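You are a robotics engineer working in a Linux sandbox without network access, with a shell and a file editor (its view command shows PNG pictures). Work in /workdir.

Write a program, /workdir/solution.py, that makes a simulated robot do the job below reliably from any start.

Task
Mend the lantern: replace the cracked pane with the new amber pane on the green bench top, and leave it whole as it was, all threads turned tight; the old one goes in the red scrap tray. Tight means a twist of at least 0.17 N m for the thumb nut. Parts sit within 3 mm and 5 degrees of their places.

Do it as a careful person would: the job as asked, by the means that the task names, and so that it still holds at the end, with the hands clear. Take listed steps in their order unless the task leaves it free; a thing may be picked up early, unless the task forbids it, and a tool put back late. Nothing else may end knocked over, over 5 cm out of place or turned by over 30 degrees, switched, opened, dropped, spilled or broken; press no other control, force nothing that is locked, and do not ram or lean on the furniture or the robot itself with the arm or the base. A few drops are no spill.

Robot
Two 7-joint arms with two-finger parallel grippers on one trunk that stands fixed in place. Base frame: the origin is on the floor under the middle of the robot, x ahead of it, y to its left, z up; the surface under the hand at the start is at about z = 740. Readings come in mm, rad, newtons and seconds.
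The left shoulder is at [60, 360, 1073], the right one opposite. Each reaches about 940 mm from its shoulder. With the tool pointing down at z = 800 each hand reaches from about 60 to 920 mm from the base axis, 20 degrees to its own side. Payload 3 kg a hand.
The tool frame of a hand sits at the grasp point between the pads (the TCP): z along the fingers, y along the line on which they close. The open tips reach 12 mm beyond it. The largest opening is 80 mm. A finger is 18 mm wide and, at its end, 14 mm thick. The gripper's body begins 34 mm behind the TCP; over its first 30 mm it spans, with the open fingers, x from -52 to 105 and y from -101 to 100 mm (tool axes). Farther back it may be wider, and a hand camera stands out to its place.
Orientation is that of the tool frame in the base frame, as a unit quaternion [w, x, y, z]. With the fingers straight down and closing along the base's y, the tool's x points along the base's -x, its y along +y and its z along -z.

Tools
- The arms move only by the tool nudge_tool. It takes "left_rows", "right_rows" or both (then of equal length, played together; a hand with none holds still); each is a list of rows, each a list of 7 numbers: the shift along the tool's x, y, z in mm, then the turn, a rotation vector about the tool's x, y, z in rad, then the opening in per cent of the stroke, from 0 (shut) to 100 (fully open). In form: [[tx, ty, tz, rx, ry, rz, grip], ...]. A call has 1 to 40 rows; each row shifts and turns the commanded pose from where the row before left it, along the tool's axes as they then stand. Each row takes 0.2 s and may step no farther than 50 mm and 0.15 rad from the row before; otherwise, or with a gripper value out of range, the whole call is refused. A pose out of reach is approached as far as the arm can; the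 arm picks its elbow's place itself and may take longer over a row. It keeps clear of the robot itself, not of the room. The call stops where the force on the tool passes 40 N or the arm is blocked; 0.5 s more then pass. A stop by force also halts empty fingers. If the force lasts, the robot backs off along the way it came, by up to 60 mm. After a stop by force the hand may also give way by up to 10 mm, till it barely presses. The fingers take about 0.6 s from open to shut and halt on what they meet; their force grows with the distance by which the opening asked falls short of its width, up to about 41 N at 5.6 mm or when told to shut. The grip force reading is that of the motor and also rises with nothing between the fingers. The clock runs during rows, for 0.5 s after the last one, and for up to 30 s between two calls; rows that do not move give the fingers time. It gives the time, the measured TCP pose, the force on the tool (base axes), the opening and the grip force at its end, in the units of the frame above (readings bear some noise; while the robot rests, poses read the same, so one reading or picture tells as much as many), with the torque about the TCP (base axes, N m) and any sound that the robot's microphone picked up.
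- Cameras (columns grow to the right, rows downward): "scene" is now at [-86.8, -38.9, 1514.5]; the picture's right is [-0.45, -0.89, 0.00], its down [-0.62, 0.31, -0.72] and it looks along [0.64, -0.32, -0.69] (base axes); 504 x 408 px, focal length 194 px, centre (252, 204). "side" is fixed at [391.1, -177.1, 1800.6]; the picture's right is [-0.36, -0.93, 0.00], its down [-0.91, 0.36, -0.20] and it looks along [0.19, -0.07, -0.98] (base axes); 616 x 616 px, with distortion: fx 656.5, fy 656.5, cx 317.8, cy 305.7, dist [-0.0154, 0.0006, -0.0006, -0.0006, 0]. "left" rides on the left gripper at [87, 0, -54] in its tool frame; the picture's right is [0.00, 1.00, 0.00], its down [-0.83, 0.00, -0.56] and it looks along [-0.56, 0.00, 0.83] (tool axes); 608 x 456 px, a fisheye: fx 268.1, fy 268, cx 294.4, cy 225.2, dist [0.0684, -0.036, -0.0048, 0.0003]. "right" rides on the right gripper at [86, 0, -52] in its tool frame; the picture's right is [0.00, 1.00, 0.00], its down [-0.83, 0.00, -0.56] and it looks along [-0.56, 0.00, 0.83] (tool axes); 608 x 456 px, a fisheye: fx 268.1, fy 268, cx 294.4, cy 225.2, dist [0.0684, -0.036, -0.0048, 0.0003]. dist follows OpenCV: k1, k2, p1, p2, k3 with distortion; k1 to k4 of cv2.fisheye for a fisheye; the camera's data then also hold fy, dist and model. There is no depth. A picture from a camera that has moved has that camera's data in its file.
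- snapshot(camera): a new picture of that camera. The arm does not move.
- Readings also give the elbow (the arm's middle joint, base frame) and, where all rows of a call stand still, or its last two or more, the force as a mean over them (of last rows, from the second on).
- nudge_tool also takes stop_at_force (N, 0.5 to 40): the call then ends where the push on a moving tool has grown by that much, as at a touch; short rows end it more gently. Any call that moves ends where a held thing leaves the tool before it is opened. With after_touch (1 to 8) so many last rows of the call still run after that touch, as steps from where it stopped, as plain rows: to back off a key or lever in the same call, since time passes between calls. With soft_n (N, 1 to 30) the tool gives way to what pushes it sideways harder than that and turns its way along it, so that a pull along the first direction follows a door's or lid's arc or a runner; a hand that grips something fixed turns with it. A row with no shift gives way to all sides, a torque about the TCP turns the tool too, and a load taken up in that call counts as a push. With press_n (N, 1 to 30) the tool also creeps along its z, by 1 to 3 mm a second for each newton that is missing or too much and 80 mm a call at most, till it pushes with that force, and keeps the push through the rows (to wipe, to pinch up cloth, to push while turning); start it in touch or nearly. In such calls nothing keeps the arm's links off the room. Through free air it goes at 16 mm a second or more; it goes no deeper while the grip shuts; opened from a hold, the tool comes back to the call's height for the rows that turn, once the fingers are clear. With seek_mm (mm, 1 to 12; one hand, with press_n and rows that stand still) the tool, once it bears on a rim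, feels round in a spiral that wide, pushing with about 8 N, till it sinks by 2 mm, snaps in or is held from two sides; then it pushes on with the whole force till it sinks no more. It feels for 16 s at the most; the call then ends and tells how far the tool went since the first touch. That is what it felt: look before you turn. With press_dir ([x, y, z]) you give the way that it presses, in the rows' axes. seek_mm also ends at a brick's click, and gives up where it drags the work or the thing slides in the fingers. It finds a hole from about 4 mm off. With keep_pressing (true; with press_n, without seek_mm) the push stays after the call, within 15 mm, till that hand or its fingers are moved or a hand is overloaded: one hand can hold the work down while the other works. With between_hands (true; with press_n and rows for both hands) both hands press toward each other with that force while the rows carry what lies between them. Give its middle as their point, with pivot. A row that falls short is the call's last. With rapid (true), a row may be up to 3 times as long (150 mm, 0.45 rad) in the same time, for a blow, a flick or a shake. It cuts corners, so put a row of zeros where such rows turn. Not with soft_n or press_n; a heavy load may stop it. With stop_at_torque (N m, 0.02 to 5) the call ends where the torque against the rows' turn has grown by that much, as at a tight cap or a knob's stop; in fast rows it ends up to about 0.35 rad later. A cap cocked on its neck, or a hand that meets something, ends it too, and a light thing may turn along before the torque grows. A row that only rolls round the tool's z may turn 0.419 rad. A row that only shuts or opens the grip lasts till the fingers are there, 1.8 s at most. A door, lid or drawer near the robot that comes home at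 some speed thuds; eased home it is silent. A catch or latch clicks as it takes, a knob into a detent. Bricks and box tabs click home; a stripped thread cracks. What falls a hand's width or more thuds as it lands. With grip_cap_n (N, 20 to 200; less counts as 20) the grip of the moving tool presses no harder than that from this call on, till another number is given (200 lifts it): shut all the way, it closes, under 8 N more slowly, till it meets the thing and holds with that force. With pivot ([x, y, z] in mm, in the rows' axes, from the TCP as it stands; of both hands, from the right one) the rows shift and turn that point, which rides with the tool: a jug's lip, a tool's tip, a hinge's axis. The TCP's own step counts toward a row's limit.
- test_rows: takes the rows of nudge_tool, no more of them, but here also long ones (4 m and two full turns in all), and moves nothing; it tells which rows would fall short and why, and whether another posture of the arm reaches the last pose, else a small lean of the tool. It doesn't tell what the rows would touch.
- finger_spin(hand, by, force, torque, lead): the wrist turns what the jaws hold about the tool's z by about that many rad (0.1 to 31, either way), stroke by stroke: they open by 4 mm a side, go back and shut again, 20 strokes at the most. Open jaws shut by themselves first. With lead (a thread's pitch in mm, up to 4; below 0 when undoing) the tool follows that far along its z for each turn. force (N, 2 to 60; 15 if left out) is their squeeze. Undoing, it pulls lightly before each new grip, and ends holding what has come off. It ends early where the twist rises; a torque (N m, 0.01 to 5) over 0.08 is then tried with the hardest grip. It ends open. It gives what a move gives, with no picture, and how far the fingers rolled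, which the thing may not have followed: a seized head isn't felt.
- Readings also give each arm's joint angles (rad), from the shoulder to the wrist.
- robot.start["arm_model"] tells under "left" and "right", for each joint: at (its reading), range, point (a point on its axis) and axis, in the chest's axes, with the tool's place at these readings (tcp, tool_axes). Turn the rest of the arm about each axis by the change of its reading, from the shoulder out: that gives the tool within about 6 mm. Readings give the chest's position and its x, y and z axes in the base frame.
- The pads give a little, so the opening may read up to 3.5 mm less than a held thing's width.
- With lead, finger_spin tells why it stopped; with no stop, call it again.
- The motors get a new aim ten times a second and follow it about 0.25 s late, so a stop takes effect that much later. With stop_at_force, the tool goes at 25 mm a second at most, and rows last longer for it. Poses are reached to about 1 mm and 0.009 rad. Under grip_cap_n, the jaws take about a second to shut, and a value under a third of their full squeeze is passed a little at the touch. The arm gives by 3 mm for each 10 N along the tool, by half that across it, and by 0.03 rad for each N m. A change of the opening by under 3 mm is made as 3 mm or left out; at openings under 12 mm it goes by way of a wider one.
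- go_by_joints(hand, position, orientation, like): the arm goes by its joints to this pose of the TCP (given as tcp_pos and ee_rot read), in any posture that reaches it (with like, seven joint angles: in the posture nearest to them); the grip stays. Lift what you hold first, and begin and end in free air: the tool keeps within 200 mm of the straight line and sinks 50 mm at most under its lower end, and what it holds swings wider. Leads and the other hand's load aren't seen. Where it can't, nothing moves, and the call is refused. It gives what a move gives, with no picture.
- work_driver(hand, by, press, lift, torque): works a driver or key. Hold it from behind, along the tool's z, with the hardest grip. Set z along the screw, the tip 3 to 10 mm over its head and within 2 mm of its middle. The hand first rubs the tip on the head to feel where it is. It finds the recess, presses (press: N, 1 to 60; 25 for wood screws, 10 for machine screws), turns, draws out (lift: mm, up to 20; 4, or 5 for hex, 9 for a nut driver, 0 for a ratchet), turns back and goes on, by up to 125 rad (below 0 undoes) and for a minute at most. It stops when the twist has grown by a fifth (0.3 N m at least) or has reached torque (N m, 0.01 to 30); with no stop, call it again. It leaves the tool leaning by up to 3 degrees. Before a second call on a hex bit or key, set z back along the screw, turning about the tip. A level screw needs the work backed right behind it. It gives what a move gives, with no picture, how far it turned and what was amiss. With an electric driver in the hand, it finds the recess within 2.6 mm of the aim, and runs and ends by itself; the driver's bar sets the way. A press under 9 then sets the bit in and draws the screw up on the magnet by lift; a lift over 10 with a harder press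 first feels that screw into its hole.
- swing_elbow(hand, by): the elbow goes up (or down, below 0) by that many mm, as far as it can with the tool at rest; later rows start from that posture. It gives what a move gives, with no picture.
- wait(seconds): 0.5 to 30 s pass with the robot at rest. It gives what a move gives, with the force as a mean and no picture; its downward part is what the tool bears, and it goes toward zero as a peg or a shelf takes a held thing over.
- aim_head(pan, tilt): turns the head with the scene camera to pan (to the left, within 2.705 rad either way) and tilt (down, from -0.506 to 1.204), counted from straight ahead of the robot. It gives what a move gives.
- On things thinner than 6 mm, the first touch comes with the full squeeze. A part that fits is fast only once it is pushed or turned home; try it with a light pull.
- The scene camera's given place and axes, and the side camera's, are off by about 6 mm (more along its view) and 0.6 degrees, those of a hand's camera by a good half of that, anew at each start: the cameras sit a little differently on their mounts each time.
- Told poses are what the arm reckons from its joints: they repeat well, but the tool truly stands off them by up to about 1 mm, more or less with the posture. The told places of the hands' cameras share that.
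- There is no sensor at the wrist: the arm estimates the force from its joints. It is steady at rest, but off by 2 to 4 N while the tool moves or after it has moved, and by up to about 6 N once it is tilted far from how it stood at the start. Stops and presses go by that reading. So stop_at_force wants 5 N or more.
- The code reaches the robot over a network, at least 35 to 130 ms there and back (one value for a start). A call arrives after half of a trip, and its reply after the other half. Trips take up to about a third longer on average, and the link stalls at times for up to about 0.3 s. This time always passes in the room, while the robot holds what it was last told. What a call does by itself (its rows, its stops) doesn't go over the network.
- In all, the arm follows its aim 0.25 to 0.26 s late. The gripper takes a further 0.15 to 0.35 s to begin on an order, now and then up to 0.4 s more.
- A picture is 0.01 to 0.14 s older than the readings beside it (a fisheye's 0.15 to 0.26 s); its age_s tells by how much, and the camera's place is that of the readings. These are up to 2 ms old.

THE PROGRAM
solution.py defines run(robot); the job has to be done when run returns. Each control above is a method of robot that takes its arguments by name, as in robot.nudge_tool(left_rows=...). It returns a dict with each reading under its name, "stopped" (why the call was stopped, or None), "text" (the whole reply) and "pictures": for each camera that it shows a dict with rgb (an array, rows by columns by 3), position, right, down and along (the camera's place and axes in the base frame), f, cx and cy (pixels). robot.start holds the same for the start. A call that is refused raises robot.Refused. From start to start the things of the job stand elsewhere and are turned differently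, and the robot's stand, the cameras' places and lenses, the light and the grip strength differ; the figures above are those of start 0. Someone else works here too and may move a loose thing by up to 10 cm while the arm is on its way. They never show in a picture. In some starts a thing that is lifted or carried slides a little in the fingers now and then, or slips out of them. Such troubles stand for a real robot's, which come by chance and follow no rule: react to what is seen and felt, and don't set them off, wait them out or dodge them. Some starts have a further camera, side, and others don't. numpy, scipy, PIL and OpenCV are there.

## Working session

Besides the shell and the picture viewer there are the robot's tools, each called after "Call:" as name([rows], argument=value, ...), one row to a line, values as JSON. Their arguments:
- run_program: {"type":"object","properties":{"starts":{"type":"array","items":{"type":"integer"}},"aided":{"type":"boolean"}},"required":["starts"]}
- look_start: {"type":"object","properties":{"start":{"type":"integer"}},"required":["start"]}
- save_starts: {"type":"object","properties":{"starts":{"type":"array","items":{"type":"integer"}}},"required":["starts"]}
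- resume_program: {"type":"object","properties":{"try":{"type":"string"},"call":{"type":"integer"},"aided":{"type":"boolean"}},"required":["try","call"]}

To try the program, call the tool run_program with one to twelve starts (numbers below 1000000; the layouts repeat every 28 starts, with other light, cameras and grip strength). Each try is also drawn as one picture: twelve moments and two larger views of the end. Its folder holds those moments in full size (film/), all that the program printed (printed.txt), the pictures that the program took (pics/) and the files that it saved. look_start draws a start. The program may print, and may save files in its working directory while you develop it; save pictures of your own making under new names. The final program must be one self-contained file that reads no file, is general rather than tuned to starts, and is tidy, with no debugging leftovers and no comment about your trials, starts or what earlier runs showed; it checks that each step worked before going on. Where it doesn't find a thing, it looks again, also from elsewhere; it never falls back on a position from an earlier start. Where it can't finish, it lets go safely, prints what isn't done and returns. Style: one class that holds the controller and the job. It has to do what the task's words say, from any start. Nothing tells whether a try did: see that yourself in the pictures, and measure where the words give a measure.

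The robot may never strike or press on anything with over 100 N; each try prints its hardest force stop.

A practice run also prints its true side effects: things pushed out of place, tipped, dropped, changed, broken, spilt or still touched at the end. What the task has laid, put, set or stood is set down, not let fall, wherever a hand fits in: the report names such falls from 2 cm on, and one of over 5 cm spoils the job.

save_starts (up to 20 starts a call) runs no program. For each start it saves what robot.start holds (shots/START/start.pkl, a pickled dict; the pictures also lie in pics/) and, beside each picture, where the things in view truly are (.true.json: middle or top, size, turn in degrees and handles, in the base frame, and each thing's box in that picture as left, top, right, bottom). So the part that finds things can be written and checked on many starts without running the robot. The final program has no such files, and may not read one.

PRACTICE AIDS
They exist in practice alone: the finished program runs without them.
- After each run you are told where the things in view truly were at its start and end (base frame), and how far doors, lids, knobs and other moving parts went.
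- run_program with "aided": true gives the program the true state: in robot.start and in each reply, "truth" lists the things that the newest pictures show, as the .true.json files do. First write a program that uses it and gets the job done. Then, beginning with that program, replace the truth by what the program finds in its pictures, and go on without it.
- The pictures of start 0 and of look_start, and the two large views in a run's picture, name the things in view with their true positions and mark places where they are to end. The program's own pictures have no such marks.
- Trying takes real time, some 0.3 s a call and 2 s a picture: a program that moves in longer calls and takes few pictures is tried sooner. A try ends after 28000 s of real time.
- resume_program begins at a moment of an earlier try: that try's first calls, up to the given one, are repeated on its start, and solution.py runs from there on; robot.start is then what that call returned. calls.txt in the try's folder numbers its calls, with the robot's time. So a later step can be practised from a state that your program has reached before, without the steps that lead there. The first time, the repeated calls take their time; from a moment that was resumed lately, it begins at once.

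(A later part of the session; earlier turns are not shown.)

```bash
cd /workdir && cat src/f_job.py
```

```text
    # ----------------------------------------------------------------------------- handling

    def hover(self, tool):
        """This pose, but at the lantern raised till all is above its top, as it may have been moved."""
        if gap(tool, self.lantern.T) > 2 * WALL:
            return tool
        moving = [thing(fingers(0), tool)] + ([thing(self.held.solids, tool @ self.hold)] if self.held else [])
        return raised(tool, max(0, outline([self.lantern])[:, 2].max() + 20 - outline(moving)[:, 2].min()))

    def usual_grasp(self, part):
        """One of the usual poses of the tool on the part, if there is one by which it gets to its place."""
        if part.fallen:
            return None
        T, home = self.where(part), self.lantern.T @ part.home
        goals = [T] if part.seated or part.kind == "nut" else [home, home @ upright(0, 0, 0, np.pi)]
        return self.best_of([(G, [T @ G, goal @ G]) for G in part.grasps for goal in goals])

    def awkward_grasp(self, part):
        """A pose of the tool on a part that can't be taken in the usual way."""
        T = self.where(part)
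        for grasps in part.awkward:
            for rise in part.rises:
                tools = self.usable([raised(T @ G, rise) for G in grasps], 1, part.opening)
                tool = self.best_of([(tool, [tool, backed(tool, 35)]) for tool in tools])
                if tool is not None:
                    return inverse(T) @ tool
        raise RuntimeError(f"{part.name} lies where the fingers can't get round it")

    def take(self, part):
        """Close the fingers on the part."""
        for _ in range(6):
            grasp = self.usual_grasp(part)
            grasp = self.awkward_grasp(part) if grasp is None else grasp
            self.opening = part.opening
            self.travel(self.hover(backed(self.where(part) @ grasp, 35)))
            if not part.fallen and not self.locate(self.lantern if part.seated else part):
                continue
            target = self.where(part) @ grasp
            self.align(backed(target, 26))
            if self.descend(target, step=5) < 2.5:
                hold = inverse(self.tool()) @ self.where(part)
                self.set_opening(0)
                if abs(self.read("gripper_width") - part.width) < 3.6:
                    self.held, self.hold = part, pose((hold[0, 3], inverse(grasp)[1, 3], hold[2, 3]))
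                    self.hold[:3, :3] = inverse(grasp)[:3, :3]
                    return
                self.set_opening(part.opening)
            self.move(backed(target, 35))
            if part.fallen:
                self.find(part, target[:3, 3])
        raise RuntimeError(f"{part.name} can't be grasped")

    def lift(self):
        """Draw the held part straight up, clear of where it stood."""
        part = self.held
        part.solids, part.seated, part.fallen = KINDS[part.kind]["solids"], False, False
        self.assemble()
        goals = [self.hover(raised(self.aim, height)) for height in range(36, 200, 12)]
        if not self.move(next((T for T, room in zip(goals, self.rooms(goals, 0)) if room > 10), goals[0]), step=8):
            raise RuntimeError(f"{part.name} is stuck")

    def pick_up(self, part):
        self.take(part)
        askew = part.fallen or lean_of(self.hold) > 0.01 or abs(self.hold[0, 3]) > 6
        if part.kind == "nut" and part.seated:
            self.unscrew()
        self.lift()
        if part.kind == "pane" and askew:
            self.regrasp()

    def let_go(self, seated=False):
        part, self.held = self.held, None
        part.T, part.seated = self.tool() @ self.hold, seated
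        self.assemble()
        self.set_opening(part.opening)
        self.move(raised(self.aim, 35), step=20, rest=4)

    def bare_spots(self, part):
        """Poses for the part on bare bench; those with enough room and near the lantern come first."""
        free = self.bare.copy()
        booked = [thing(other.solids, other.spot) for other in self.parts
                  if other is not part and other.spot is not None]
        for item in self.things() + booked:
            cv2.fillConvexPoly(free, footprint(item, self.cells[0, 0]), 0)
        clearance = cv2.distanceTransform(np.pad(free, 1), cv2.DIST_L2, 5)[1:-1, 1:-1] * CELL
        places, spots = self.cells[::4, ::4], []
        remoteness = (np.linalg.norm(places - self.lantern.T[:3, 3], axis=-1)
                      + np.maximum(np.linalg.norm((places - self.shoulder)[..., :2], axis=-1), 600))
        for yaw in np.arange(0, part.period, np.pi / 12):
            shape = np.zeros((49, 49), np.uint8)
            cv2.fillConvexPoly(shape, footprint(thing(part.solids, upright(0, 0, 0, yaw)), -24 * CELL), 1)
            room = cv2.erode(clearance, shape)[::4, ::4]
            merit = 8 * np.minimum(room, self.leeway) - remoteness
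            spots += [(m, place, yaw) for m, place in zip(merit[room > 14], places[room > 14])]
        return (upright(*place, yaw) for _, place, yaw in sorted(spots, key=lambda spot: -spot[0]))

    def plan_parking(self):
        """Book places for the two big parts, so that the nuts are put elsewhere."""
        for self.leeway in (36, 24, 15):
            self.roof.spot = self.frame.spot = None
            for part in (self.roof, self.frame):
                part.spot = next((T for T in self.bare_spots(part) if self.usable([T @ G for G in part.grasps], 20)), None)
            if self.frame.spot is not None:
                return
        raise RuntimeError("there is no room on the bench for the lantern's parts")

    def set_down(self, choose):
        """Bring the held part down on the first bare spot for which choose gives a tool pose."""
        tries = 0
        for spot in self.bare_spots(self.held):
            goal = choose(spot)
            if goal is None or self.route(raised(goal, 30)) is None:
                continue
            resting = goal @ self.hold
            self.travel(raised(goal, 30))
            self.check_hold(self.look())
            goal = resting @ inverse(self.hold)
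            self.descend(raised(goal, 8), step=5)
            if self.descend(raised(goal, -4)) < 8 + self.unseen_slide():
                return
            self.move(raised(goal, 30))
            cv2.fillConvexPoly(self.bare, footprint(thing(self.held.solids, resting), self.cells[0, 0]), 0)
            tries += 1
            if tries == 4:
                break
        raise RuntimeError(f"there is no place to put {self.held.name}")

    def unseen_slide(self):
        """How far the held part may hang lower than it is thought to."""
        return 22 if self.held.kind == "pane" else 3

    def park(self):
        """Set the held part down on the bench, as nearly upright as the hand can lean."""
        part, lean = self.held, lean_of(self.hold)
        axis = unit(np.cross(self.hold[2, :3], -UP))
        lies = [pose(turn=axis * (lean - less)) for less in np.arange(min(lean, 0.85), min(lean, 0.45) - 0.01, -0.08)]
        lies = [raised(lie, -outline([thing(part.solids, lie)])[:, 2].min()) for lie in lies]

        def choose(spot):
            poses = (self.carry_pose(spot, part.period, 18 if lean < 0.1 else 2.5, lie) for lie in lies)
            return next((T for T in poses if T is not None), None)

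        self.set_down(choose)
        part.spot = None
        self.let_go()
        if lean < 0.1:
            self.locate(part)
        else:
            self.find(part, part.T[:3, 3])

    def set_right(self, part):
        """Park a loose part anew till it stands upright and can be taken in the usual way."""
        for _ in range(5):
            if part.seated or (self.parked(part) and self.usual_grasp(part) is not None):
                return
            self.pick_up(part)
            self.park()
        raise RuntimeError(f"{part.name} can't be stood up")

    def regrasp(self):
        """Stand the held pane on the bench, and shift the fingers round it to the middle of its top."""
        pane = self.held
        grasp = min(pane.grasps, key=lambda G: np.linalg.norm(turn_between(G, inverse(self.hold))))

        def choose(spot):
            poses = [spot, spot @ upright(0, 0, 0, np.pi)]
            T = self.best_of([(T, [T @ grasp, T @ inverse(self.hold)]) for T in poses], 25)
            return None if T is None else T @ inverse(self.hold)

        self.set_down(choose)
        target = at_height(self.tool() @ self.hold, BENCH) @ grasp
        self.held = None
        self.set_opening(12.5)
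        self.move(target, step=6, rest=1)
        self.held, self.hold = pane, inverse(grasp)
        self.play([target] * 4, [0] * 4)
        standing = at_height(self.tool() @ self.hold, BENCH)
        self.hold = inverse(self.tool()) @ standing @ pose((pane_shift(self.look(), standing), 0, 0))
        self.lift()

    def seat(self, rise=0.0):
        """Lower the held part into its place in the lantern, or to rise above it."""
        part, failures = self.held, 0
        for _ in range(10):
            period = part.period if part.kind == "nut" else np.pi
            goal = self.carry_pose(self.lantern.T @ raised(part.home, rise), period)
            if goal is None:
                raise RuntimeError(f"{part.name} can't be brought to its place")
            self.travel(self.hover(raised(goal, part.depth + 20)))
            view = self.look()
            self.check_hold(view)
            if not self.locate(self.lantern, view):
                continue
            T, yaw = self.lantern.T @ raised(part.home, rise), yaw_of(self.tool() @ self.hold)
            goal = upright(*T[:3, 3], yaw - (part.kind != "nut") * wrapped(yaw - yaw_of(T), np.pi)) @ inverse(self.hold)
            self.align(raised(goal, part.depth + 6 + self.unseen_slide()))
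            if self.lower(goal, part.depth):
                return
            self.move(at_height(self.aim, goal[2, 3] + part.depth + 6 + self.unseen_slide()), step=8)
            failures += 1
            if part.kind == "pane" and failures % 2 == 0:
                self.regrasp()
        raise RuntimeError(f"{part.name} doesn't go into its place")

    def lower(self, goal, depth):
        """Lower the held part by depth into goal, feeling for the way in if it bears on a rim."""
        entered = raised(goal, max(depth - 7, -1))
        if self.descend(entered) > 3:
            self.play([self.aim] * 3, press_n=8, seek_mm=4)
            if self.tool()[2, 3] > entered[2, 3] + 3:
                return False
            goal = at_height(self.aim, goal[2, 3])
        if self.aim[2, 3] > goal[2, 3] + 8:
            self.descend(raised(goal, 5), step=5)
        return self.descend(raised(goal, -2)) < 1.5 + self.unseen_slide()

    def lay_in_tray(self):
        """Lean the held pane over the tray's floor, set its foot down and let it sink on a finger."""
        pane = self.held
        for _ in range(4):
            options = []
            for yaw in yaw_of(self.tray.T) + np.arange(0, 2 * np.pi, np.pi / 12):
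                for back, turn in ((42, 0), (42, np.pi), (28, 0), (28, np.pi)):
                    foot = upright(*self.tray.T[:2, 3], BENCH + 5.5, yaw) @ pose((0, back, 0), (0.66, 0, 0))
                    goal = foot @ upright(0, 0, 0, turn) @ inverse(self.hold)
                    options.append(((goal, -heading(yaw + np.pi / 2)), [goal, raised(goal, 40)]))
            choice = self.best_of(options, 3)
            if choice is None:
                raise RuntimeError("the scrap tray is out of reach")
            goal, away = choice
            before = self.tray.T
            self.travel(raised(goal, 40))
            if self.locate(self.tray):
                goal = self.tray.T @ inverse(before) @ goal
                self.descend(raised(goal, 8), step=5)
                if self.descend(raised(goal, -4)) < self.unseen_slide():
                    break
                self.move(raised(goal, 40))
        else:
            raise RuntimeError("the cracked pane doesn't go into the tray")
        self.held = pane.T = None
        self.move(raised(self.aim, 1))
        for width in (12, 24, 40, 60, 80):
            self.set_opening(width)
        self.move(shifted(self.aim, 5 * away - 4 * UP), step=3)
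        self.move(shifted(self.aim, 12 * away), step=3, rest=1)
        self.move(raised(self.aim, 60), step=20, rest=4)

    # --------------------------------------------------------------------------------- nuts

    def stroke_range(self, place):
        """The longest run of rolls through which the hand has room at this place."""
        rolls = np.arange(*EASY_ROLLS, 0.05)
        tall = [item for item in self.things() if item is not self.lantern]
        free = np.array([*self.rooms([tool_down(place, self.yaw_for(place, roll)) for roll in rolls], things=tall)]) > 12
        edges = np.flatnonzero(np.diff(np.r_[0, free, 0])).reshape(-1, 2)
        first, last = max(edges, key=lambda run: run[1] - run[0], default=(0, 0))
        if last - first < 6:
            raise RuntimeError("there is no room to turn a nut")
        return sorted(self.yaw_for(place, rolls[[first, last - 1]]))

    def yaw(self, T):
        return self.yaw_for(T[:3, 3], self.attitude(T)[1])

    def rolling(self, place, first, last, rise=0.0):
        """The poses of a roll about the tool's own axis, from one yaw to another."""
        shares = np.linspace(0, 1, int(abs(last - first) / 0.4) + 2)[1:]
        return [tool_down(place + rise * share * UP, first + (last - first) * share) for share in shares]

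    def grip_anew(self, place, yaw, then=()):
        """Open, roll the hand back to yaw, close it on the nut with the TCP at place and go on through then."""
        eased, now, above = at_height(self.aim, self.tool()[2, 3]), self.yaw(self.aim), place + 2 * UP
        back = [eased, tool_down(above, now), *self.rolling(above, now, yaw)]
        if not self.play([eased] + back, [0] + [self.held.opening] * len(back)):
            raise RuntimeError("the hand met something beside a nut")
        self.aim = self.tool()
        self.play([tool_down(place, yaw)] * 2 + list(then), [self.held.opening] + [0] * (1 + len(then)))

    def unscrew(self):
        nut = self.held
        place = self.where(nut)[:3, 3] + NUT_GRIP * UP
        low, high = self.stroke_range(place)
        turns = 0.0
        for needed in THREAD / PITCH + np.array([0.6, 2.0, 4.0]):
            while turns < needed:
                more = min((high - low) / (2 * np.pi), needed - turns + 0.01)
                before, after = np.minimum(THREAD, np.array([turns, turns + more]) * PITCH)
                start = place + before * UP
                self.grip_anew(start, low, self.rolling(start, low, low + more * 2 * np.pi, after - before))
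                turns += more
            self.hold = inverse(tool_down((0, 0, self.tool()[2, 3] - self.where(nut)[2, 3] - THREAD), 0))
            if self.comes_off():
                return
        raise RuntimeError("a thumb nut doesn't come off")

    def comes_off(self):
        """Raise the nut a little. If the lantern rises with it, lower it again."""
        start = self.aim
        self.held.seated = False
        self.assemble()
        self.move(raised(start, 6), step=3, rest=4)
        found = fit(self.lantern, [self.look()], self.things(but=self.lantern), (5, 5, 4, 0.04, 0.04, 0.1))
        self.held.seated = True
        if (found.T @ self.held.home)[2, 3] < self.where(self.held)[2, 3] + 2.5:
            return True
        self.move(start, step=2)
        return False

    def screw_down(self):
        """Run the nut down its stud, and then pull it round bit by bit till it is tight.

        One reading of the twist tells little, and its offset is learnt while the nut runs freely.
        The nut is tight once two grips have slipped on it with the readings over TIGHT, or once it
        drags the pressed-down lantern round, which takes clearly more than that."""
        place = at_height(self.tool() @ self.hold, BENCH + SEAT["nut"] + NUT_GRIP)[:3, 3]
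        low, high = self.stroke_range(place)
        turns, spent, wary, slips, idle, twists = 0.0, True, 0, 0, [], []
        while turns < THREAD / PITCH + 2:
            if spent:
                self.grip_anew(place + max(0, THREAD - turns * PITCH) * UP, high)
            before, to_go = self.yaw(self.aim), (THREAD / PITCH - 0.15 - turns) * 2 * np.pi
            if to_go > PULL and wary <= 0:
                wary = 0 if self.press_round(min(before - low, to_go), stop_at_torque=0.4) else 12
                idle += [] if wary else [self.read("moment")[2]]
            else:
                self.press_round(PULL)
                wary -= 1
                twists.append(self.read("moment")[2] - np.median(idle or 0))
            sunk = self.tool()[2, 3] < place[2] - 1.8
            slips += sunk and sum(twists[-6:]) > 6 * TIGHT
            if slips == 2 or (sum(twists[-1:]) > TIGHT / 2 and self.dragged(place) > 0.4 * PULL):
                return
            turns += (before - self.yaw(self.aim)) / (2 * np.pi)
            spent = sunk or self.yaw(self.aim) - low < PULL
        raise RuntimeError("a thumb nut doesn't get tight")

    def press_round(self, angle, **options):
        """Turn the held nut clockwise, pressing on it."""
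        yaw = self.yaw(self.aim)
        return self.play(self.rolling(self.aim[:3, 3], yaw, yaw - angle), press_n=10, **options)

    def dragged(self, place):
        """How far the lantern has turned clockwise round the stud at place since it was last seen."""
        view, last = self.look(), self.lantern.T
        guesses = [pose(place, -angle * UP) @ pose(-place) @ last for angle in np.arange(0, 0.6, 0.04)]
        fits = [fit(thing(self.lantern.solids, T), [view], play=(1, 1, 0, 0, 0, 0.02), reaches=(6, 2)) for T in guesses]
        found = max(fits, key=lambda found: found.count)
        if found.share > 0.35:
            self.lantern.T = found.T
        return turn_between(self.lantern.T, last)[2]

    # -------------------------------------------------------------------------------- steps

    def persist(self, step):
        """Do the step; if its part slips out of the fingers, find that and begin again."""
        for _ in range(4):
            try:
                return step()
            except Slipped:
                self.recover()
        raise RuntimeError("a part keeps slipping out of the fingers")

    def recover(self):
        """Find where the part that has left the fingers has come to rest."""
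        part, self.held = self.held, None
        last, part.T, part.seated = (self.tool() @ self.hold)[:3, 3], None, False
        self.assemble()
        self.opening = part.opening
        self.move(self.hover(raised(self.aim, 50)), rest=8)
        if part is not self.old_pane or not self.tray_holds_pane():
            self.find(part, last)

    def take_off(self, part):
        if part.seated:
            self.pick_up(part)
            self.park()
        self.set_right(part)

    def scrap_old_pane(self):
        if self.old_pane.seated or self.old_pane.T is not None:
            self.pick_up(self.old_pane)
            self.lay_in_tray()
            if not self.tray_holds_pane():
                raise RuntimeError("the cracked pane can't be seen in the tray")

    def put_on(self, part):
        if part.kind != "pane":
            self.set_right(part)
        if part.seated:
            return
        self.pick_up(part)
        self.seat(THREAD if part.kind == "nut" else 0)
        if part.kind == "nut":
            self.screw_down()
        self.let_go(seated=True)
        self.locate(self.lantern)

    def steps(self):
        first, second = self.nuts
        return [("find the things", self.take_stock),
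                ("take off the first nut", lambda: self.take_off(first)),
                ("take off the second nut", lambda: self.take_off(second)),
                ("take off the roof", lambda: self.take_off(self.roof)),
                ("take off the frame", lambda: self.take_off(self.frame)),
                ("put the cracked pane in the tray", self.scrap_old_pane),
                ("put in the new pane", lambda: self.put_on(self.new_pane)),
                ("put on the frame", lambda: self.put_on(self.frame)),
                ("put on the roof", lambda: self.put_on(self.roof)),
                ("screw on the first nut", lambda: self.put_on(second)),
                ("screw on the second nut", lambda: self.put_on(first)),
                ("draw back", self.draw_back)]

    def draw_back(self):
        self.opening = 80.0
        self.travel(tool_down((350, -330 * self.side, BENCH + 380), np.pi))

    def give_up(self):
        """Leave the held part where it is borne, on the bench or in the tray, and draw back."""
        try:
            if self.held and (self.held.seated or self.read("contact_force")[2] > 5):
                self.let_go()
            elif self.held:
                put_away = self.lay_in_tray if self.held.kind == "pane" else self.park
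                put_away()
            self.move(self.hover(raised(self.aim, 40)), stop_at_force=10)
            self.draw_back()
        except (RuntimeError, self.robot.Refused) as trouble:
            print(f"The arm stays where it is: {trouble}.")

    def mend(self):
        steps = self.steps()
        for number, (_, step) in enumerate(steps):
            try:
                self.persist(step)
            except (RuntimeError, self.robot.Refused) as trouble:
                print(f"Stopped: {trouble}. Not done: {', '.join(name for name, _ in steps[number:])}.")
                self.give_up()
                return
        print("The lantern is mended.")


def run(robot):
    LanternMender(robot).mend()
```

```bash
cd /workdir && cat src/a_geometry.py src/b_models.py && cat harness.py drop.py stub.py lg.sh sm.py ed.py
```

```text
"""Mend the lantern: take it apart, swap the cracked pane and put it together again.

One arm does the work and looks with its own camera. Parts are found by their colours and then
placed exactly by fitting the edges of a small solid model to the pictures. Lengths are in mm,
angles in rad, and a pose is a 4 x 4 matrix in the base frame.
"""
from types import SimpleNamespace as Record

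import cv2
import numpy as np
from scipy.ndimage import gaussian_filter
from scipy.optimize import differential_evolution
from scipy.spatial.transform import Rotation

# ---------------------------------------------------------------------------------- poses

UP = np.array([0.0, 0.0, 1.0])


def pose(place=(0, 0, 0), turn=(0, 0, 0)):
    """The pose with this origin and this rotation vector."""
    T = np.eye(4)
    T[:3, :3] = Rotation.from_rotvec(turn).as_matrix()
    T[:3, 3] = place
    return T


def upright(x, y, z, yaw):
    return pose((x, y, z), (0, 0, yaw))


def tool_down(place, yaw):
    """The tool pointing down, its x (the camera's side) toward yaw."""
    return pose(place, (0, 0, yaw)) @ pose(turn=(np.pi, 0, 0))


def shifted(T, by):
    return pose(by) @ T


def raised(T, by):
    return shifted(T, (0, 0, by))


def backed(tool, by):
    return tool @ pose((0, 0, -by))


def at_height(T, z):
    return raised(T, z - T[2, 3])


def inverse(T):
    return np.linalg.inv(T)


def carry_points(T, points):
    return np.asarray(points, float) @ T[:3, :3].T + T[:3, 3]


def yaw_of(T):
    return np.arctan2(T[1, 0], T[0, 0])


def heading(yaw):
    return np.array([np.cos(yaw), np.sin(yaw), 0.0])


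def bearing(vector):
    return np.arctan2(vector[1], vector[0])


def wrapped(angle, period=2 * np.pi):
    return (angle + period / 2) % period - period / 2


def turn_between(A, B):
    """The rotation vector from A to B, in A's axes."""
    return Rotation.from_matrix(A[:3, :3].T @ B[:3, :3]).as_rotvec()


def levelled(T):
    return upright(*T[:3, 3], yaw_of(T))


def tilt_of(T):
    return np.arccos(np.clip(T[2, 2], -1, 1))


def lean_of(tool):
    return np.pi - tilt_of(tool)


def gap(A, B):
    """The level distance between two poses."""
    return np.linalg.norm(A[:2, 3] - B[:2, 3])


def unit(vectors):
    return vectors / (np.linalg.norm(vectors, axis=-1, keepdims=True) + 1e-9)


# --------------------------------------------------------------------------------- models

# How the sides and the top of each material look, once the bench top is scaled to its colour here.
COLOURS = {"bench": ((92, 120, 105), (92, 120, 105)), "black": ((20, 20, 20), (38, 40, 40)),
           "wood": ((42, 33, 23), (88, 67, 56)), "white": ((125, 128, 127), (125, 128, 127)),
           "amber": ((100, 70, 28), (150, 95, 28)), "brass": ((45, 42, 12), (120, 100, 45)),
           "red": ((108, 21, 20), (130, 30, 30)), "pine": ((85, 80, 55), (185, 170, 125)),
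           "motley": ((125, 128, 127), (125, 128, 127)), "hand": ((0, 0, 0), (0, 0, 0))}
MATERIALS = list(COLOURS)
PALETTE = np.array(list(COLOURS.values()), float)
# The range of log(red / green), log(blue / green) and brightness in which each is recognised.
TINTS = {"bench": ((-0.5, -0.13), (-0.32, -0.03), (22, 175)), "black": ((-0.11, 0.09), (-0.13, 0.13), (0, 95)),
         "wood": ((0.09, 0.45), (-0.42, 0.0), (12, 120)), "white": ((-0.14, 0.14), (-0.17, 0.12), (50, 400)),
         "amber": ((0.2, 0.9), (-2.5, -0.36), (22, 220)), "brass": ((-0.3, 0.4), (-2.5, -0.42), (12, 400)),
         "red": ((0.5, 3.0), (-0.3, 0.3), (20, 200)), "pine": ((0.02, 0.25), (-0.45, -0.16), (105, 400)),
         "paper": ((-0.12, 0.14), (-0.14, 0.12), (80, 400))}


def solid(material, x, y, z, round_=False, sharp=True):
    """A box or an upright cylinder between these bounds; sharp if its edges can be trusted."""
    low, high = np.sort(np.array([x, y, z], float)).T
    return Record(material=MATERIALS.index(material), middle=(low + high) / 2,
                  half=(high - low) / 2, round=round_, sharp=sharp)


def rod(material, radius, z, x=0.0, y=0.0, sharp=True):
    return solid(material, (x - radius, x + radius), (y - radius, y + radius), z, True, sharp)


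def moved(solids, T):
    """The solids in a pose that turns them by right angles only."""
    return [Record(**{**vars(s), "middle": carry_points(T, s.middle), "half": np.abs(T[:3, :3]) @ s.half})
            for s in solids]


def thing(solids, T, **more):
    return Record(solids=solids, T=T, **more)


def ring(material, outer, inner, z):
    """Four bars around an opening; outer and inner are the half sizes in x and y."""
    return ([solid(material, (-outer[0], outer[0]), (s * inner[1], s * outer[1]), z) for s in (-1, 1)]
            + [solid(material, (s * inner[0], s * outer[0]), (-inner[1], inner[1]), z) for s in (-1, 1)])


def fingers(width):
    """The fingers at this opening, in the tool frame."""
    return ([solid("hand", (-10, 10), (s * width / 2, s * (width / 2 + 14)), (-10, 11)) for s in (-1, 1)]
            + [solid("hand", (-11, 11), (s * (width / 2 + 4), s * (width / 2 + 28)), (-36, -8)) for s in (-1, 1)])


PALM = [solid("hand", (-52, 27), (-101, 101), (-50, -36))]  # what hides things from the hand's camera
HAND = [solid("hand", (-25, 25), (-101, 101), (-100, -34)), solid("hand", (-52, 0), (-22, 22), (-100, -47)),
        solid("hand", (0, 72), (-22, 22), (-110, -68)), solid("hand", (70, 105), (-22, 22), (-100, -47)),
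        rod("hand", 50, (-270, -100))]

BENCH = 740.0
# Every part has its origin in the middle of its underside.
WALL = 52.0  # from the lantern's axis to its panes, and to its studs in x and y
PANE_TOP, POST_TOP, STUD_TOP = 87.0, 100.0, 134.0
SEAT = {"pane": 12.0, "frame": 100.0, "roof": 114.0, "nut": 120.0}  # heights in the lantern
STUDS = [(-WALL, -WALL), (WALL, WALL)]
POSTS = [solid("white", (a * 42, a * 62), (b * 42, b * 62), (12, POST_TOP)) for a in (-1, 1) for b in (-1, 1)]
BODY = [solid("white", (-68, 68), (-68, 68), (0, 12)), rod("white", 20, (12, 62), sharp=False), *POSTS,
        *[rod("brass", 3, (POST_TOP, STUD_TOP - 2), x, y) for x, y in STUDS]]
PANE = [solid("amber", (-46.5, 46.5), (-2.5, 2.5), (0, PANE_TOP))]
FRAME = ring("wood", (64, 64), (40, 40), (0, 14))
ROOF = [solid("black", (-64, 64), (-64, 64), (0, 6)), rod("black", 34, (6, 16), sharp=False),
        rod("black", 22, (16, 26), sharp=False), rod("black", 13.5, (26, 48), sharp=False)]
NUT = [rod("brass", 12.2, (8, 19)), rod("brass", 8, (0, 8)), rod("brass", 9, (21.9, 22))]
RACK = [solid("pine", (-61.5, 61.5), (-21.5, 21.5), (-8, 16))]
TRAY = ring("red", (85, 75), (81, 71), (0, 25)) + [solid("red", (-81, 81), (-71, 71), (0, 4), sharp=False)]
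SCRAP = [solid("amber", (-81, 81), (-71, 71), (4, 9))]  # where the old pane may lie in the tray

ROOM_WALL = [solid("motley", (-600, 600), (0, 10), (0, 500))]
BOARD = [solid("motley", (-210, 210), (-1.5, 1.5), (0, 300))]  # the leaflet is a tent of two of these
BOARDS = [pose((0, -66.5, 0), (-0.262, 0, 0)), pose((0, 89, 0), (0.262, 0, 0))]
"""dev harness: logging + checkpoints around core.LanternMender"""
import sys,os,pickle,time,json,traceback,builtins
sys.path.insert(0,'/workdir')
import numpy as np, core
from core import *
np.set_printoptions(suppress=True,precision=2,linewidth=250)
LOG=None;QUIET=[];SHARES=[];STEP=[0]
def log(*a):
    global LOG
    if LOG is None: LOG=open('log.txt','w')
    print(*a,file=LOG,flush=True)
class Proxy:
    def __init__(s,r,n0=0):
        s.r=r;s.n=n0;s.t=r.start.get('time_s',0);s.start=r.start;s.Refused=r.Refused;s.truth=r.start.get('truth',[]);s.m=None;s.snaps=0;s.verbose=True
    def heldlog(s):
        m=s.m;T=m.tool()@m.hold;h={'nut':11,'roof':24,'frame':7,'pane':43.5}[m.held.kind];c=carry_points(T,(0,0,h))
        t=min([t for t in s.truth if m.held.kind in t['name']] or [None],key=lambda t:t and np.linalg.norm(np.array(t['centre'])-c))
        if t:
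            d=(np.array(t['centre'])-c)
            if np.linalg.norm(d)>3.5: log('    HELD off',d,'tilt',t['tilt'],round(np.degrees(tilt_of(T))))
    def __getattr__(s,name):
        f=getattr(s.r,name)
        def g(**k):
            o=f(**k);s.n+=1;s.t=o.get('time_s',s.t)
            if name=='snapshot': s.snaps+=1;s.truth=o.get('truth',[]);s.m and s.m.held and s.heldlog();log(f'  #{s.n} snap',*[f"[{t['name']} {t['centre']} yaw{t['yaw']} tilt{t['tilt']}]" for t in s.truth if t.get('tilt',0)>2 and not(s.m and s.m.held and s.m.held.kind in t['name'])])
            else:
                h=s.m.hand if s.m else 'right'
                extra=[l.replace('the force on the tool changed by as much as was asked','force').replace('; the commanded pose','|').split('|')[0].replace('stopped in ','').replace(' (right hand)','').replace(' (left hand)','')[:150] for l in o['text'].split('\n') if l and not l.startswith(('left','right','time_s','chest','head'))]
                rows=k.get(h+'_rows',[])
                opt={a:b for a,b in k.items() if not a.endswith('_rows')}
                if h+'_tcp_pos' in o: log(f"  #{s.n} [{s.t:.0f}] {name if name!='nudge_tool' else len(rows)} {opt or ''} p{o[h+'_tcp_pos']} F{o[h+'_contact_force']} Mz{o[h+'_moment'][2]} w{o[h+'_gripper_width']} q7 {o[h+'_joint angles'][6]}",*extra)
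            return o
        return g
def fmt(T): return f"({T[0,3]:.1f},{T[1,3]:.1f},{T[2,3]:.1f} yaw{np.degrees(yaw_of(T)):.1f} tilt{np.degrees(np.arccos(min(1,abs(T[2,2])))):.1f})"
def install(m,P):
    f0=core.fit;BUSY=[0];mv=core.make_view;REC=open('fits.pkl','wb')
    def make_view(*a,**k):
        v=mv(*a,**k);v.k=P.snaps;v.n=P.n;return v
    core.make_view=make_view
    def fit(item,views,*a,**k):
        if BUSY[0]:
            r=f0(item,views,*a,**k);SHARES.append(r.share);return r
        if k.get('reaches')==(6,2): 
            r=f0(item,views,*a,**k);QUIET.append(f'{r.count}/{r.share:.2f}');return r
        rec=dict(item=thing(item.solids,item.T),views=[dict(k=v.k,n=v.n,mount=inverse(v.told)@v.T,hidden_by=v.hidden_by) for v in views],a=a,k=k,truth=P.truth,hand=m.hand)
        r=f0(item,views,*a,**k);rec['r']=r;pickle.dump(rec,REC);REC.flush();c=carry_points(r.T,np.mean([np.min([s.middle-s.half for s in item.solids[:1]],0),np.max([s.middle+s.half for s in item.solids[:1]],0)],0))
        T=[t for t in P.truth if 'centre' in t];tt=''
        want={id(NUT):'nut',id(ROOF):'roof',id(FRAME):'frame',id(TRAY):'tray'}.get(id(item.solids),'pane' if item.solids[0] is PANE[0] else 'white lantern')
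        T=[t for t in T if want in t['name']]
        if T:
            t=min(T,key=lambda t:np.linalg.norm(np.array(t['centre'])-c))
            top=carry_points(r.T,[0,0,t['size'][2]/2]);tt=f" err{top-np.array(t['centre'])} {np.degrees(wrapped(yaw_of(r.T)-np.radians(t['yaw']),np.pi/2)):.1f} tilt{t['tilt']}"
        log(f"    fit {want} {len(views)}v share {r.share:.2f} n{r.count} {fmt(r.T)} moved{r.T[:3,3]-item.T[:3,3]}{tt}")
        return r
    core.fit=fit
    s0=core.search
    def search(*a,**k):
        r=s0(*a,**k);log('    search',a[1][0][0],*[f'{s:.2f}@{T[0,3]:.0f},{T[1,3]:.0f},{T[2,3]:.0f}/{np.degrees(yaw_of(T)):.0f}' for s,T in r]);return r
    core.search=search
    p0=core.pane_shift
    def ps(v,T):
        r=p0(v,T);t=min([t for t in P.truth if t['name']=='amber pane'] or [dict(centre=[0,0,0])],key=lambda t:np.linalg.norm(np.array(t['centre'])-T[:3,3]));log('    pane_shift',r,'true',carry_points(inverse(T),t['centre']));return r
    core.pane_shift=ps
    c0=core.crack_share
    def crack(*a):
        r=c0(*a)
        if r>=0: log("    crack",fmt(a[1]),round(r,3))
        return r
    core.crack_share=crack
    b0=LanternMender.best_fit
    def best_fit(self,item,views,guesses,**k):
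        BUSY[0]=len(guesses)>3;r=b0(self,item,views,guesses,**k)
        if BUSY[0]: log('    best of',len(guesses),f'{len(views)}v',f'{r.share:.2f}',r.count,r.count and fmt(r.T),r.count and r.T[:3,2],[(t['centre'],t['yaw'],t['tilt']) for t in P.truth if getattr(item,'kind','?') in t['name']])
        BUSY[0]=0;return r
    LanternMender.best_fit=best_fit
    SEE=open('see.pkl','wb')
    def meta(views): return [dict(k=v.k,n=v.n,mount=inverse(v.told)@v.T,hidden_by=v.hidden_by) for v in views]
    def mine(kind): return [(t['centre'],t['yaw'],t['tilt']) for t in P.truth if kind in t['name'] and 'centre' in t and not (kind=='pane' and t['centre'][2]==795 and t['tilt']==0)]
    g0=core.sightings
    def sightings(views,solids,things,around):
        r=g0(views,solids,things,around);log('    sightings',len(views),np.round(r).tolist())
        pickle.dump(dict(what='sight',views=meta(views),solids=solids,things=things,around=around,truth=P.truth,r=r),SEE);SEE.flush();return r
    core.sightings=sightings
    o0=LanternMender.make_out;t0=core.tally;LAST=[0,[]]
    def tally(*a):
        LAST[0]=t0(*a);return LAST[0]
    core.tally=tally
    def make_out(self,part,views,place):
        rec=dict(what='make',views=meta(views),solids=part.solids,things=[thing(t.solids,t.T) for t in (self.bench,*self.things())],place=place,truth=P.truth,kind=part.kind)
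        BUSY[0]=1;SHARES.clear();r=o0(self,part,views,place);BUSY[0]=0;rec['T']=part.T;pickle.dump(rec,SEE);SEE.flush()
        h={'nut':11,'roof':24,'frame':7,'pane':43.5}[part.kind]
        log('    MADE',part.kind,len(views),r and f'{carry_points(part.T,(0,0,h)).round(1).tolist()} yaw{np.degrees(yaw_of(part.T)):.0f} tilt{np.degrees(tilt_of(part.T)):.0f} seated{int(part.seated)}','best',max([(round(float(v+s),2),round(float(v),2)) for v,s in zip(LAST[0]@probes(part.solids)[1],SHARES)]),'TRUE',mine(part.kind));return r
    LanternMender.make_out=make_out
    a0=LanternMender.awkward_grasp
    def awkward_grasp(self,part):
        t=time.process_time();G=a0(self,part);T=self.where(part)@G;log(f'    awkward tip{lean_of(G):.2f} lean{lean_of(T):.2f} cam{T[2,0]:.2f} G{G[:3,3]} stretch{self.stretch(T):.0f} cpu{time.process_time()-t:.1f}');return G
    LanternMender.awkward_grasp=awkward_grasp
    for name in 'find take lift let_go park regrasp seat lower lay_in_tray unscrew screw_down dragged stroke_range comes_off check_hold calibrate'.split()+EXTRA:
        def wrap(name,f):
            def g(self,*a,**k):
                name=='dragged' or log(f' > {name}',*[getattr(x,'name','') for x in a]);r=f(self,*a,**k)
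                if name=='check_hold': log('    hold',self.hold[:3,3],Rotation.from_matrix(self.hold[:3,:3]@np.diag([1,-1,-1])).as_rotvec().round(3).tolist())
                elif name=='dragged': log(f' < dragged {r:.3f}',*QUIET[:6],[t['yaw'] for t in P.truth if t['name']=='white lantern']);QUIET.clear()
                elif r is not None and name!='calibrate': log(f' < {name}',r)
                return r
            return g
        if hasattr(LanternMender,name): setattr(LanternMender,name,wrap(name,getattr(LanternMender,name)))
EXTRA=['recover','set_right','give_up','tray_holds_pane']
def run(robot,resume=None,until=None,before=None):
    first=0
    if resume:
        ck=pickle.load(open(resume,'rb'));P=Proxy(robot,ck['n']);P.start=ck['start']
        m=LanternMender.__new__(LanternMender);m.__dict__.update(ck['vars']);m.robot=P;first=ck['step']
    else:
        P=Proxy(robot);m=LanternMender(P)
    P.m=m;install(m,P)
    if before: before(m)
    all_steps=m.steps;t0=time.time()
    def steps():
        out=[]
        for k,(name,f) in enumerate(all_steps()):
            if k<first or (until is not None and k>until): continue
            def g(k=k,name=name,f=f):
                STEP[0]=k;log(f'== step {k} {name} call {P.n} t {P.t:.0f} real {time.time()-t0:.0f} cpu {time.process_time():.0f}')
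                v={a:b for a,b in vars(m).items() if a not in('robot','steps','play','lift')}
                pickle.dump(dict(vars=v,n=P.n,step=k,start={a:b for a,b in P.start.items() if a!='pictures'}),open(f'ck{k}.pkl','wb'))
                try: f()
                except BaseException as e:
                    log('EXC',repr(e),*[f.name for f in traceback.extract_tb(e.__traceback__) if f.name not in('g','<lambda>')]);raise
            out.append((name,g))
        return out
    m.steps=steps
    m.mend()
    log(f'== end call {P.n} t {P.t:.0f} real {time.time()-t0:.0f} cpu {time.process_time():.0f}')

def forced(chances,seed=0,times=(0.5,6)):
    """before-hook: open the fingers at a random moment after the first lift-off of a step"""
    def before(m):
        rng=np.random.default_rng(int(abs(m.robot.start['right_tcp_pos'][0])*100+abs(m.robot.start['left_tcp_pos'][1])*7)+seed)
        due=[None];done=set();p0=m.play;l0=m.lift;P=m.robot
        def lift():
            key=(id(m.held),STEP[0])
            if key not in done:
                done.add(key)
                if rng.random()<chances.get(m.held.kind,0): due[0]=P.t+rng.uniform(*times)
            l0()
        def play(poses,openings=None,**k):
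            if due[0] is not None and (not m.held or k): due[0]=None
            if due[0] is not None:
                n=max(0,int((due[0]-P.t)/0.2)-1)
                if n<min(len(poses),36):
                    due[0]=None;part,m.held=m.held,None;poses=(poses+poses[-1:]*3)[:n+3]
                    p0(poses,[0]*n+[part.width+10]*3);m.held=part;m.opening=0;log('  FORCED drop',part.kind,fmt(m.tool()))
                    raise Slipped('forced')
            return p0(poses,openings,**k)
        m.play=play;m.lift=lift
    return before
import sys;sys.path.insert(0,"/workdir")
import harness
def run(robot):
    harness.run(robot,before=harness.forced(dict(nut=0.5,roof=0.8,frame=0.8)))
import sys;sys.path.insert(0,"/workdir")
import harness
def run(robot):
    harness.run(robot)
#!/bin/bash
# lg.sh run_start from_step [to_step]
awk -v a="== step $2 " -v b="== step ${3:-99} " 'index($0,a){p=1} index($0,b){p=0} p' runs/$1/log.txt | sed "s/ \[cracked pane [^]]*\] [^]]*\]//" | grep -v '^  File\|^    [a-z_. =]*(\|^ *[~^]*$\|^Traceback\|^    try' | sed "s/{'stop_at_force': 6}/SF/; s/yaw//; s/ tilt0.0//; s/ tilt0$//" | cut -c1-${W:-200}
"""summary of anomalies in runs"""
import sys,glob,re
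import ast,numpy as np
def made(l):
    m=re.search(r'MADE (\w+) (\d) (\[.*?\]) yaw(-?\d+) tilt(\d+) seated(\d) best \((.*?),.*TRUE (.*)',l);c=np.array(ast.literal_eval(m.group(3)))
    t=min(ast.literal_eval(m.group(8)) or [([0,0,0],0,0)],key=lambda t:np.linalg.norm(c-t[0]))
    return f"{m.group(1)} z{c[2]:.0f} e{np.linalg.norm(c-t[0]):.1f} t{m.group(5)}/{t[2]} q{m.group(7)}"+' S'*int(m.group(6))
for f in sorted(glob.glob(f'/workdir/runs/{sys.argv[1]}_*/log.txt'),key=lambda f:int(f.split('start')[1].split('/')[0])):
    out=[];step=None;n=0;stops=0
    for l in open(f):
        if l.startswith('== step'): step=l.split()[2]
        m=re.match(r'  #(\d+)',l)
        if m: n=m.group(1)
        if l.startswith('EXC Slipped(\'forced'): pass
        elif l.startswith('EXC'): out.append(f'{step}#{n}:'+l[4:70].strip().replace('RuntimeError',''))
        elif 'HELD off' in l: out.append(f'{step}#{n}:'+re.sub(r' +',' ',l.strip()[5:]))
        elif 'MADE' in l and 'False' not in l: out.append(f'{step}#{n}:'+made(l))
        elif 'awkward' in l: out.append(' '.join(l.split()[1:3]).replace('tip','T').replace('lean','L'))
        elif 'MADE' in l: out.append('\n    '+f'{step}#{n}:'+re.sub(r' +',' ',l.strip()).replace(', ',',').replace('.0,',',').replace('.0]',']').replace('.0)',')'))
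        elif 0 and l.startswith(' > find'): out.append(f'{step}#{n}:find')
        elif 'seek_mm' in l: out.append(f'{step}#{n}:seek')
        elif '< lower False' in l: out.append(f'{step}#{n}:lowerF')
        elif '< comes_off False' in l: out.append(f'{step}#{n}:stuck')
        elif '< tray_holds_pane False' in l: out.append(f'{step}#{n}:trayF')
        m=re.search(r'stops so far: (\d+), the hardest at (\d+)',l)
        if m and int(m.group(1))>stops: stops=int(m.group(1));out.append(f'{step}#{n}:STOP{m.group(2)}')
        m=re.search(r'F\[(.*?)\]',l)
        if m and 'press_n' not in l and max(abs(float(x)) for x in m.group(1).split(','))>14: out.append(f'{step}#{n}:F{m.group(1)}')
    print(f.split('/')[-2][4:],' | '.join(out[:int(sys.argv[2]) if len(sys.argv)>2 else 9]),len(out) if len(out)>9 else '')
def sub(path,old,new,count=1):
    p='/workdir/src/'+path;s=open(p).read()
    assert s.count(old)>=1,(path,old[:60])
    assert count!=1 or s.count(old)==1,('many',path,old[:60])
    open(p,'w').write(s.replace(old,new))
def block(path,start,end,new):
    p='/workdir/src/'+path;s=open(p).read()
    i=s.index(start);j=s.index(end,i+1) if end else len(s)
    open(p,'w').write(s[:i]+new+s[j:])
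```

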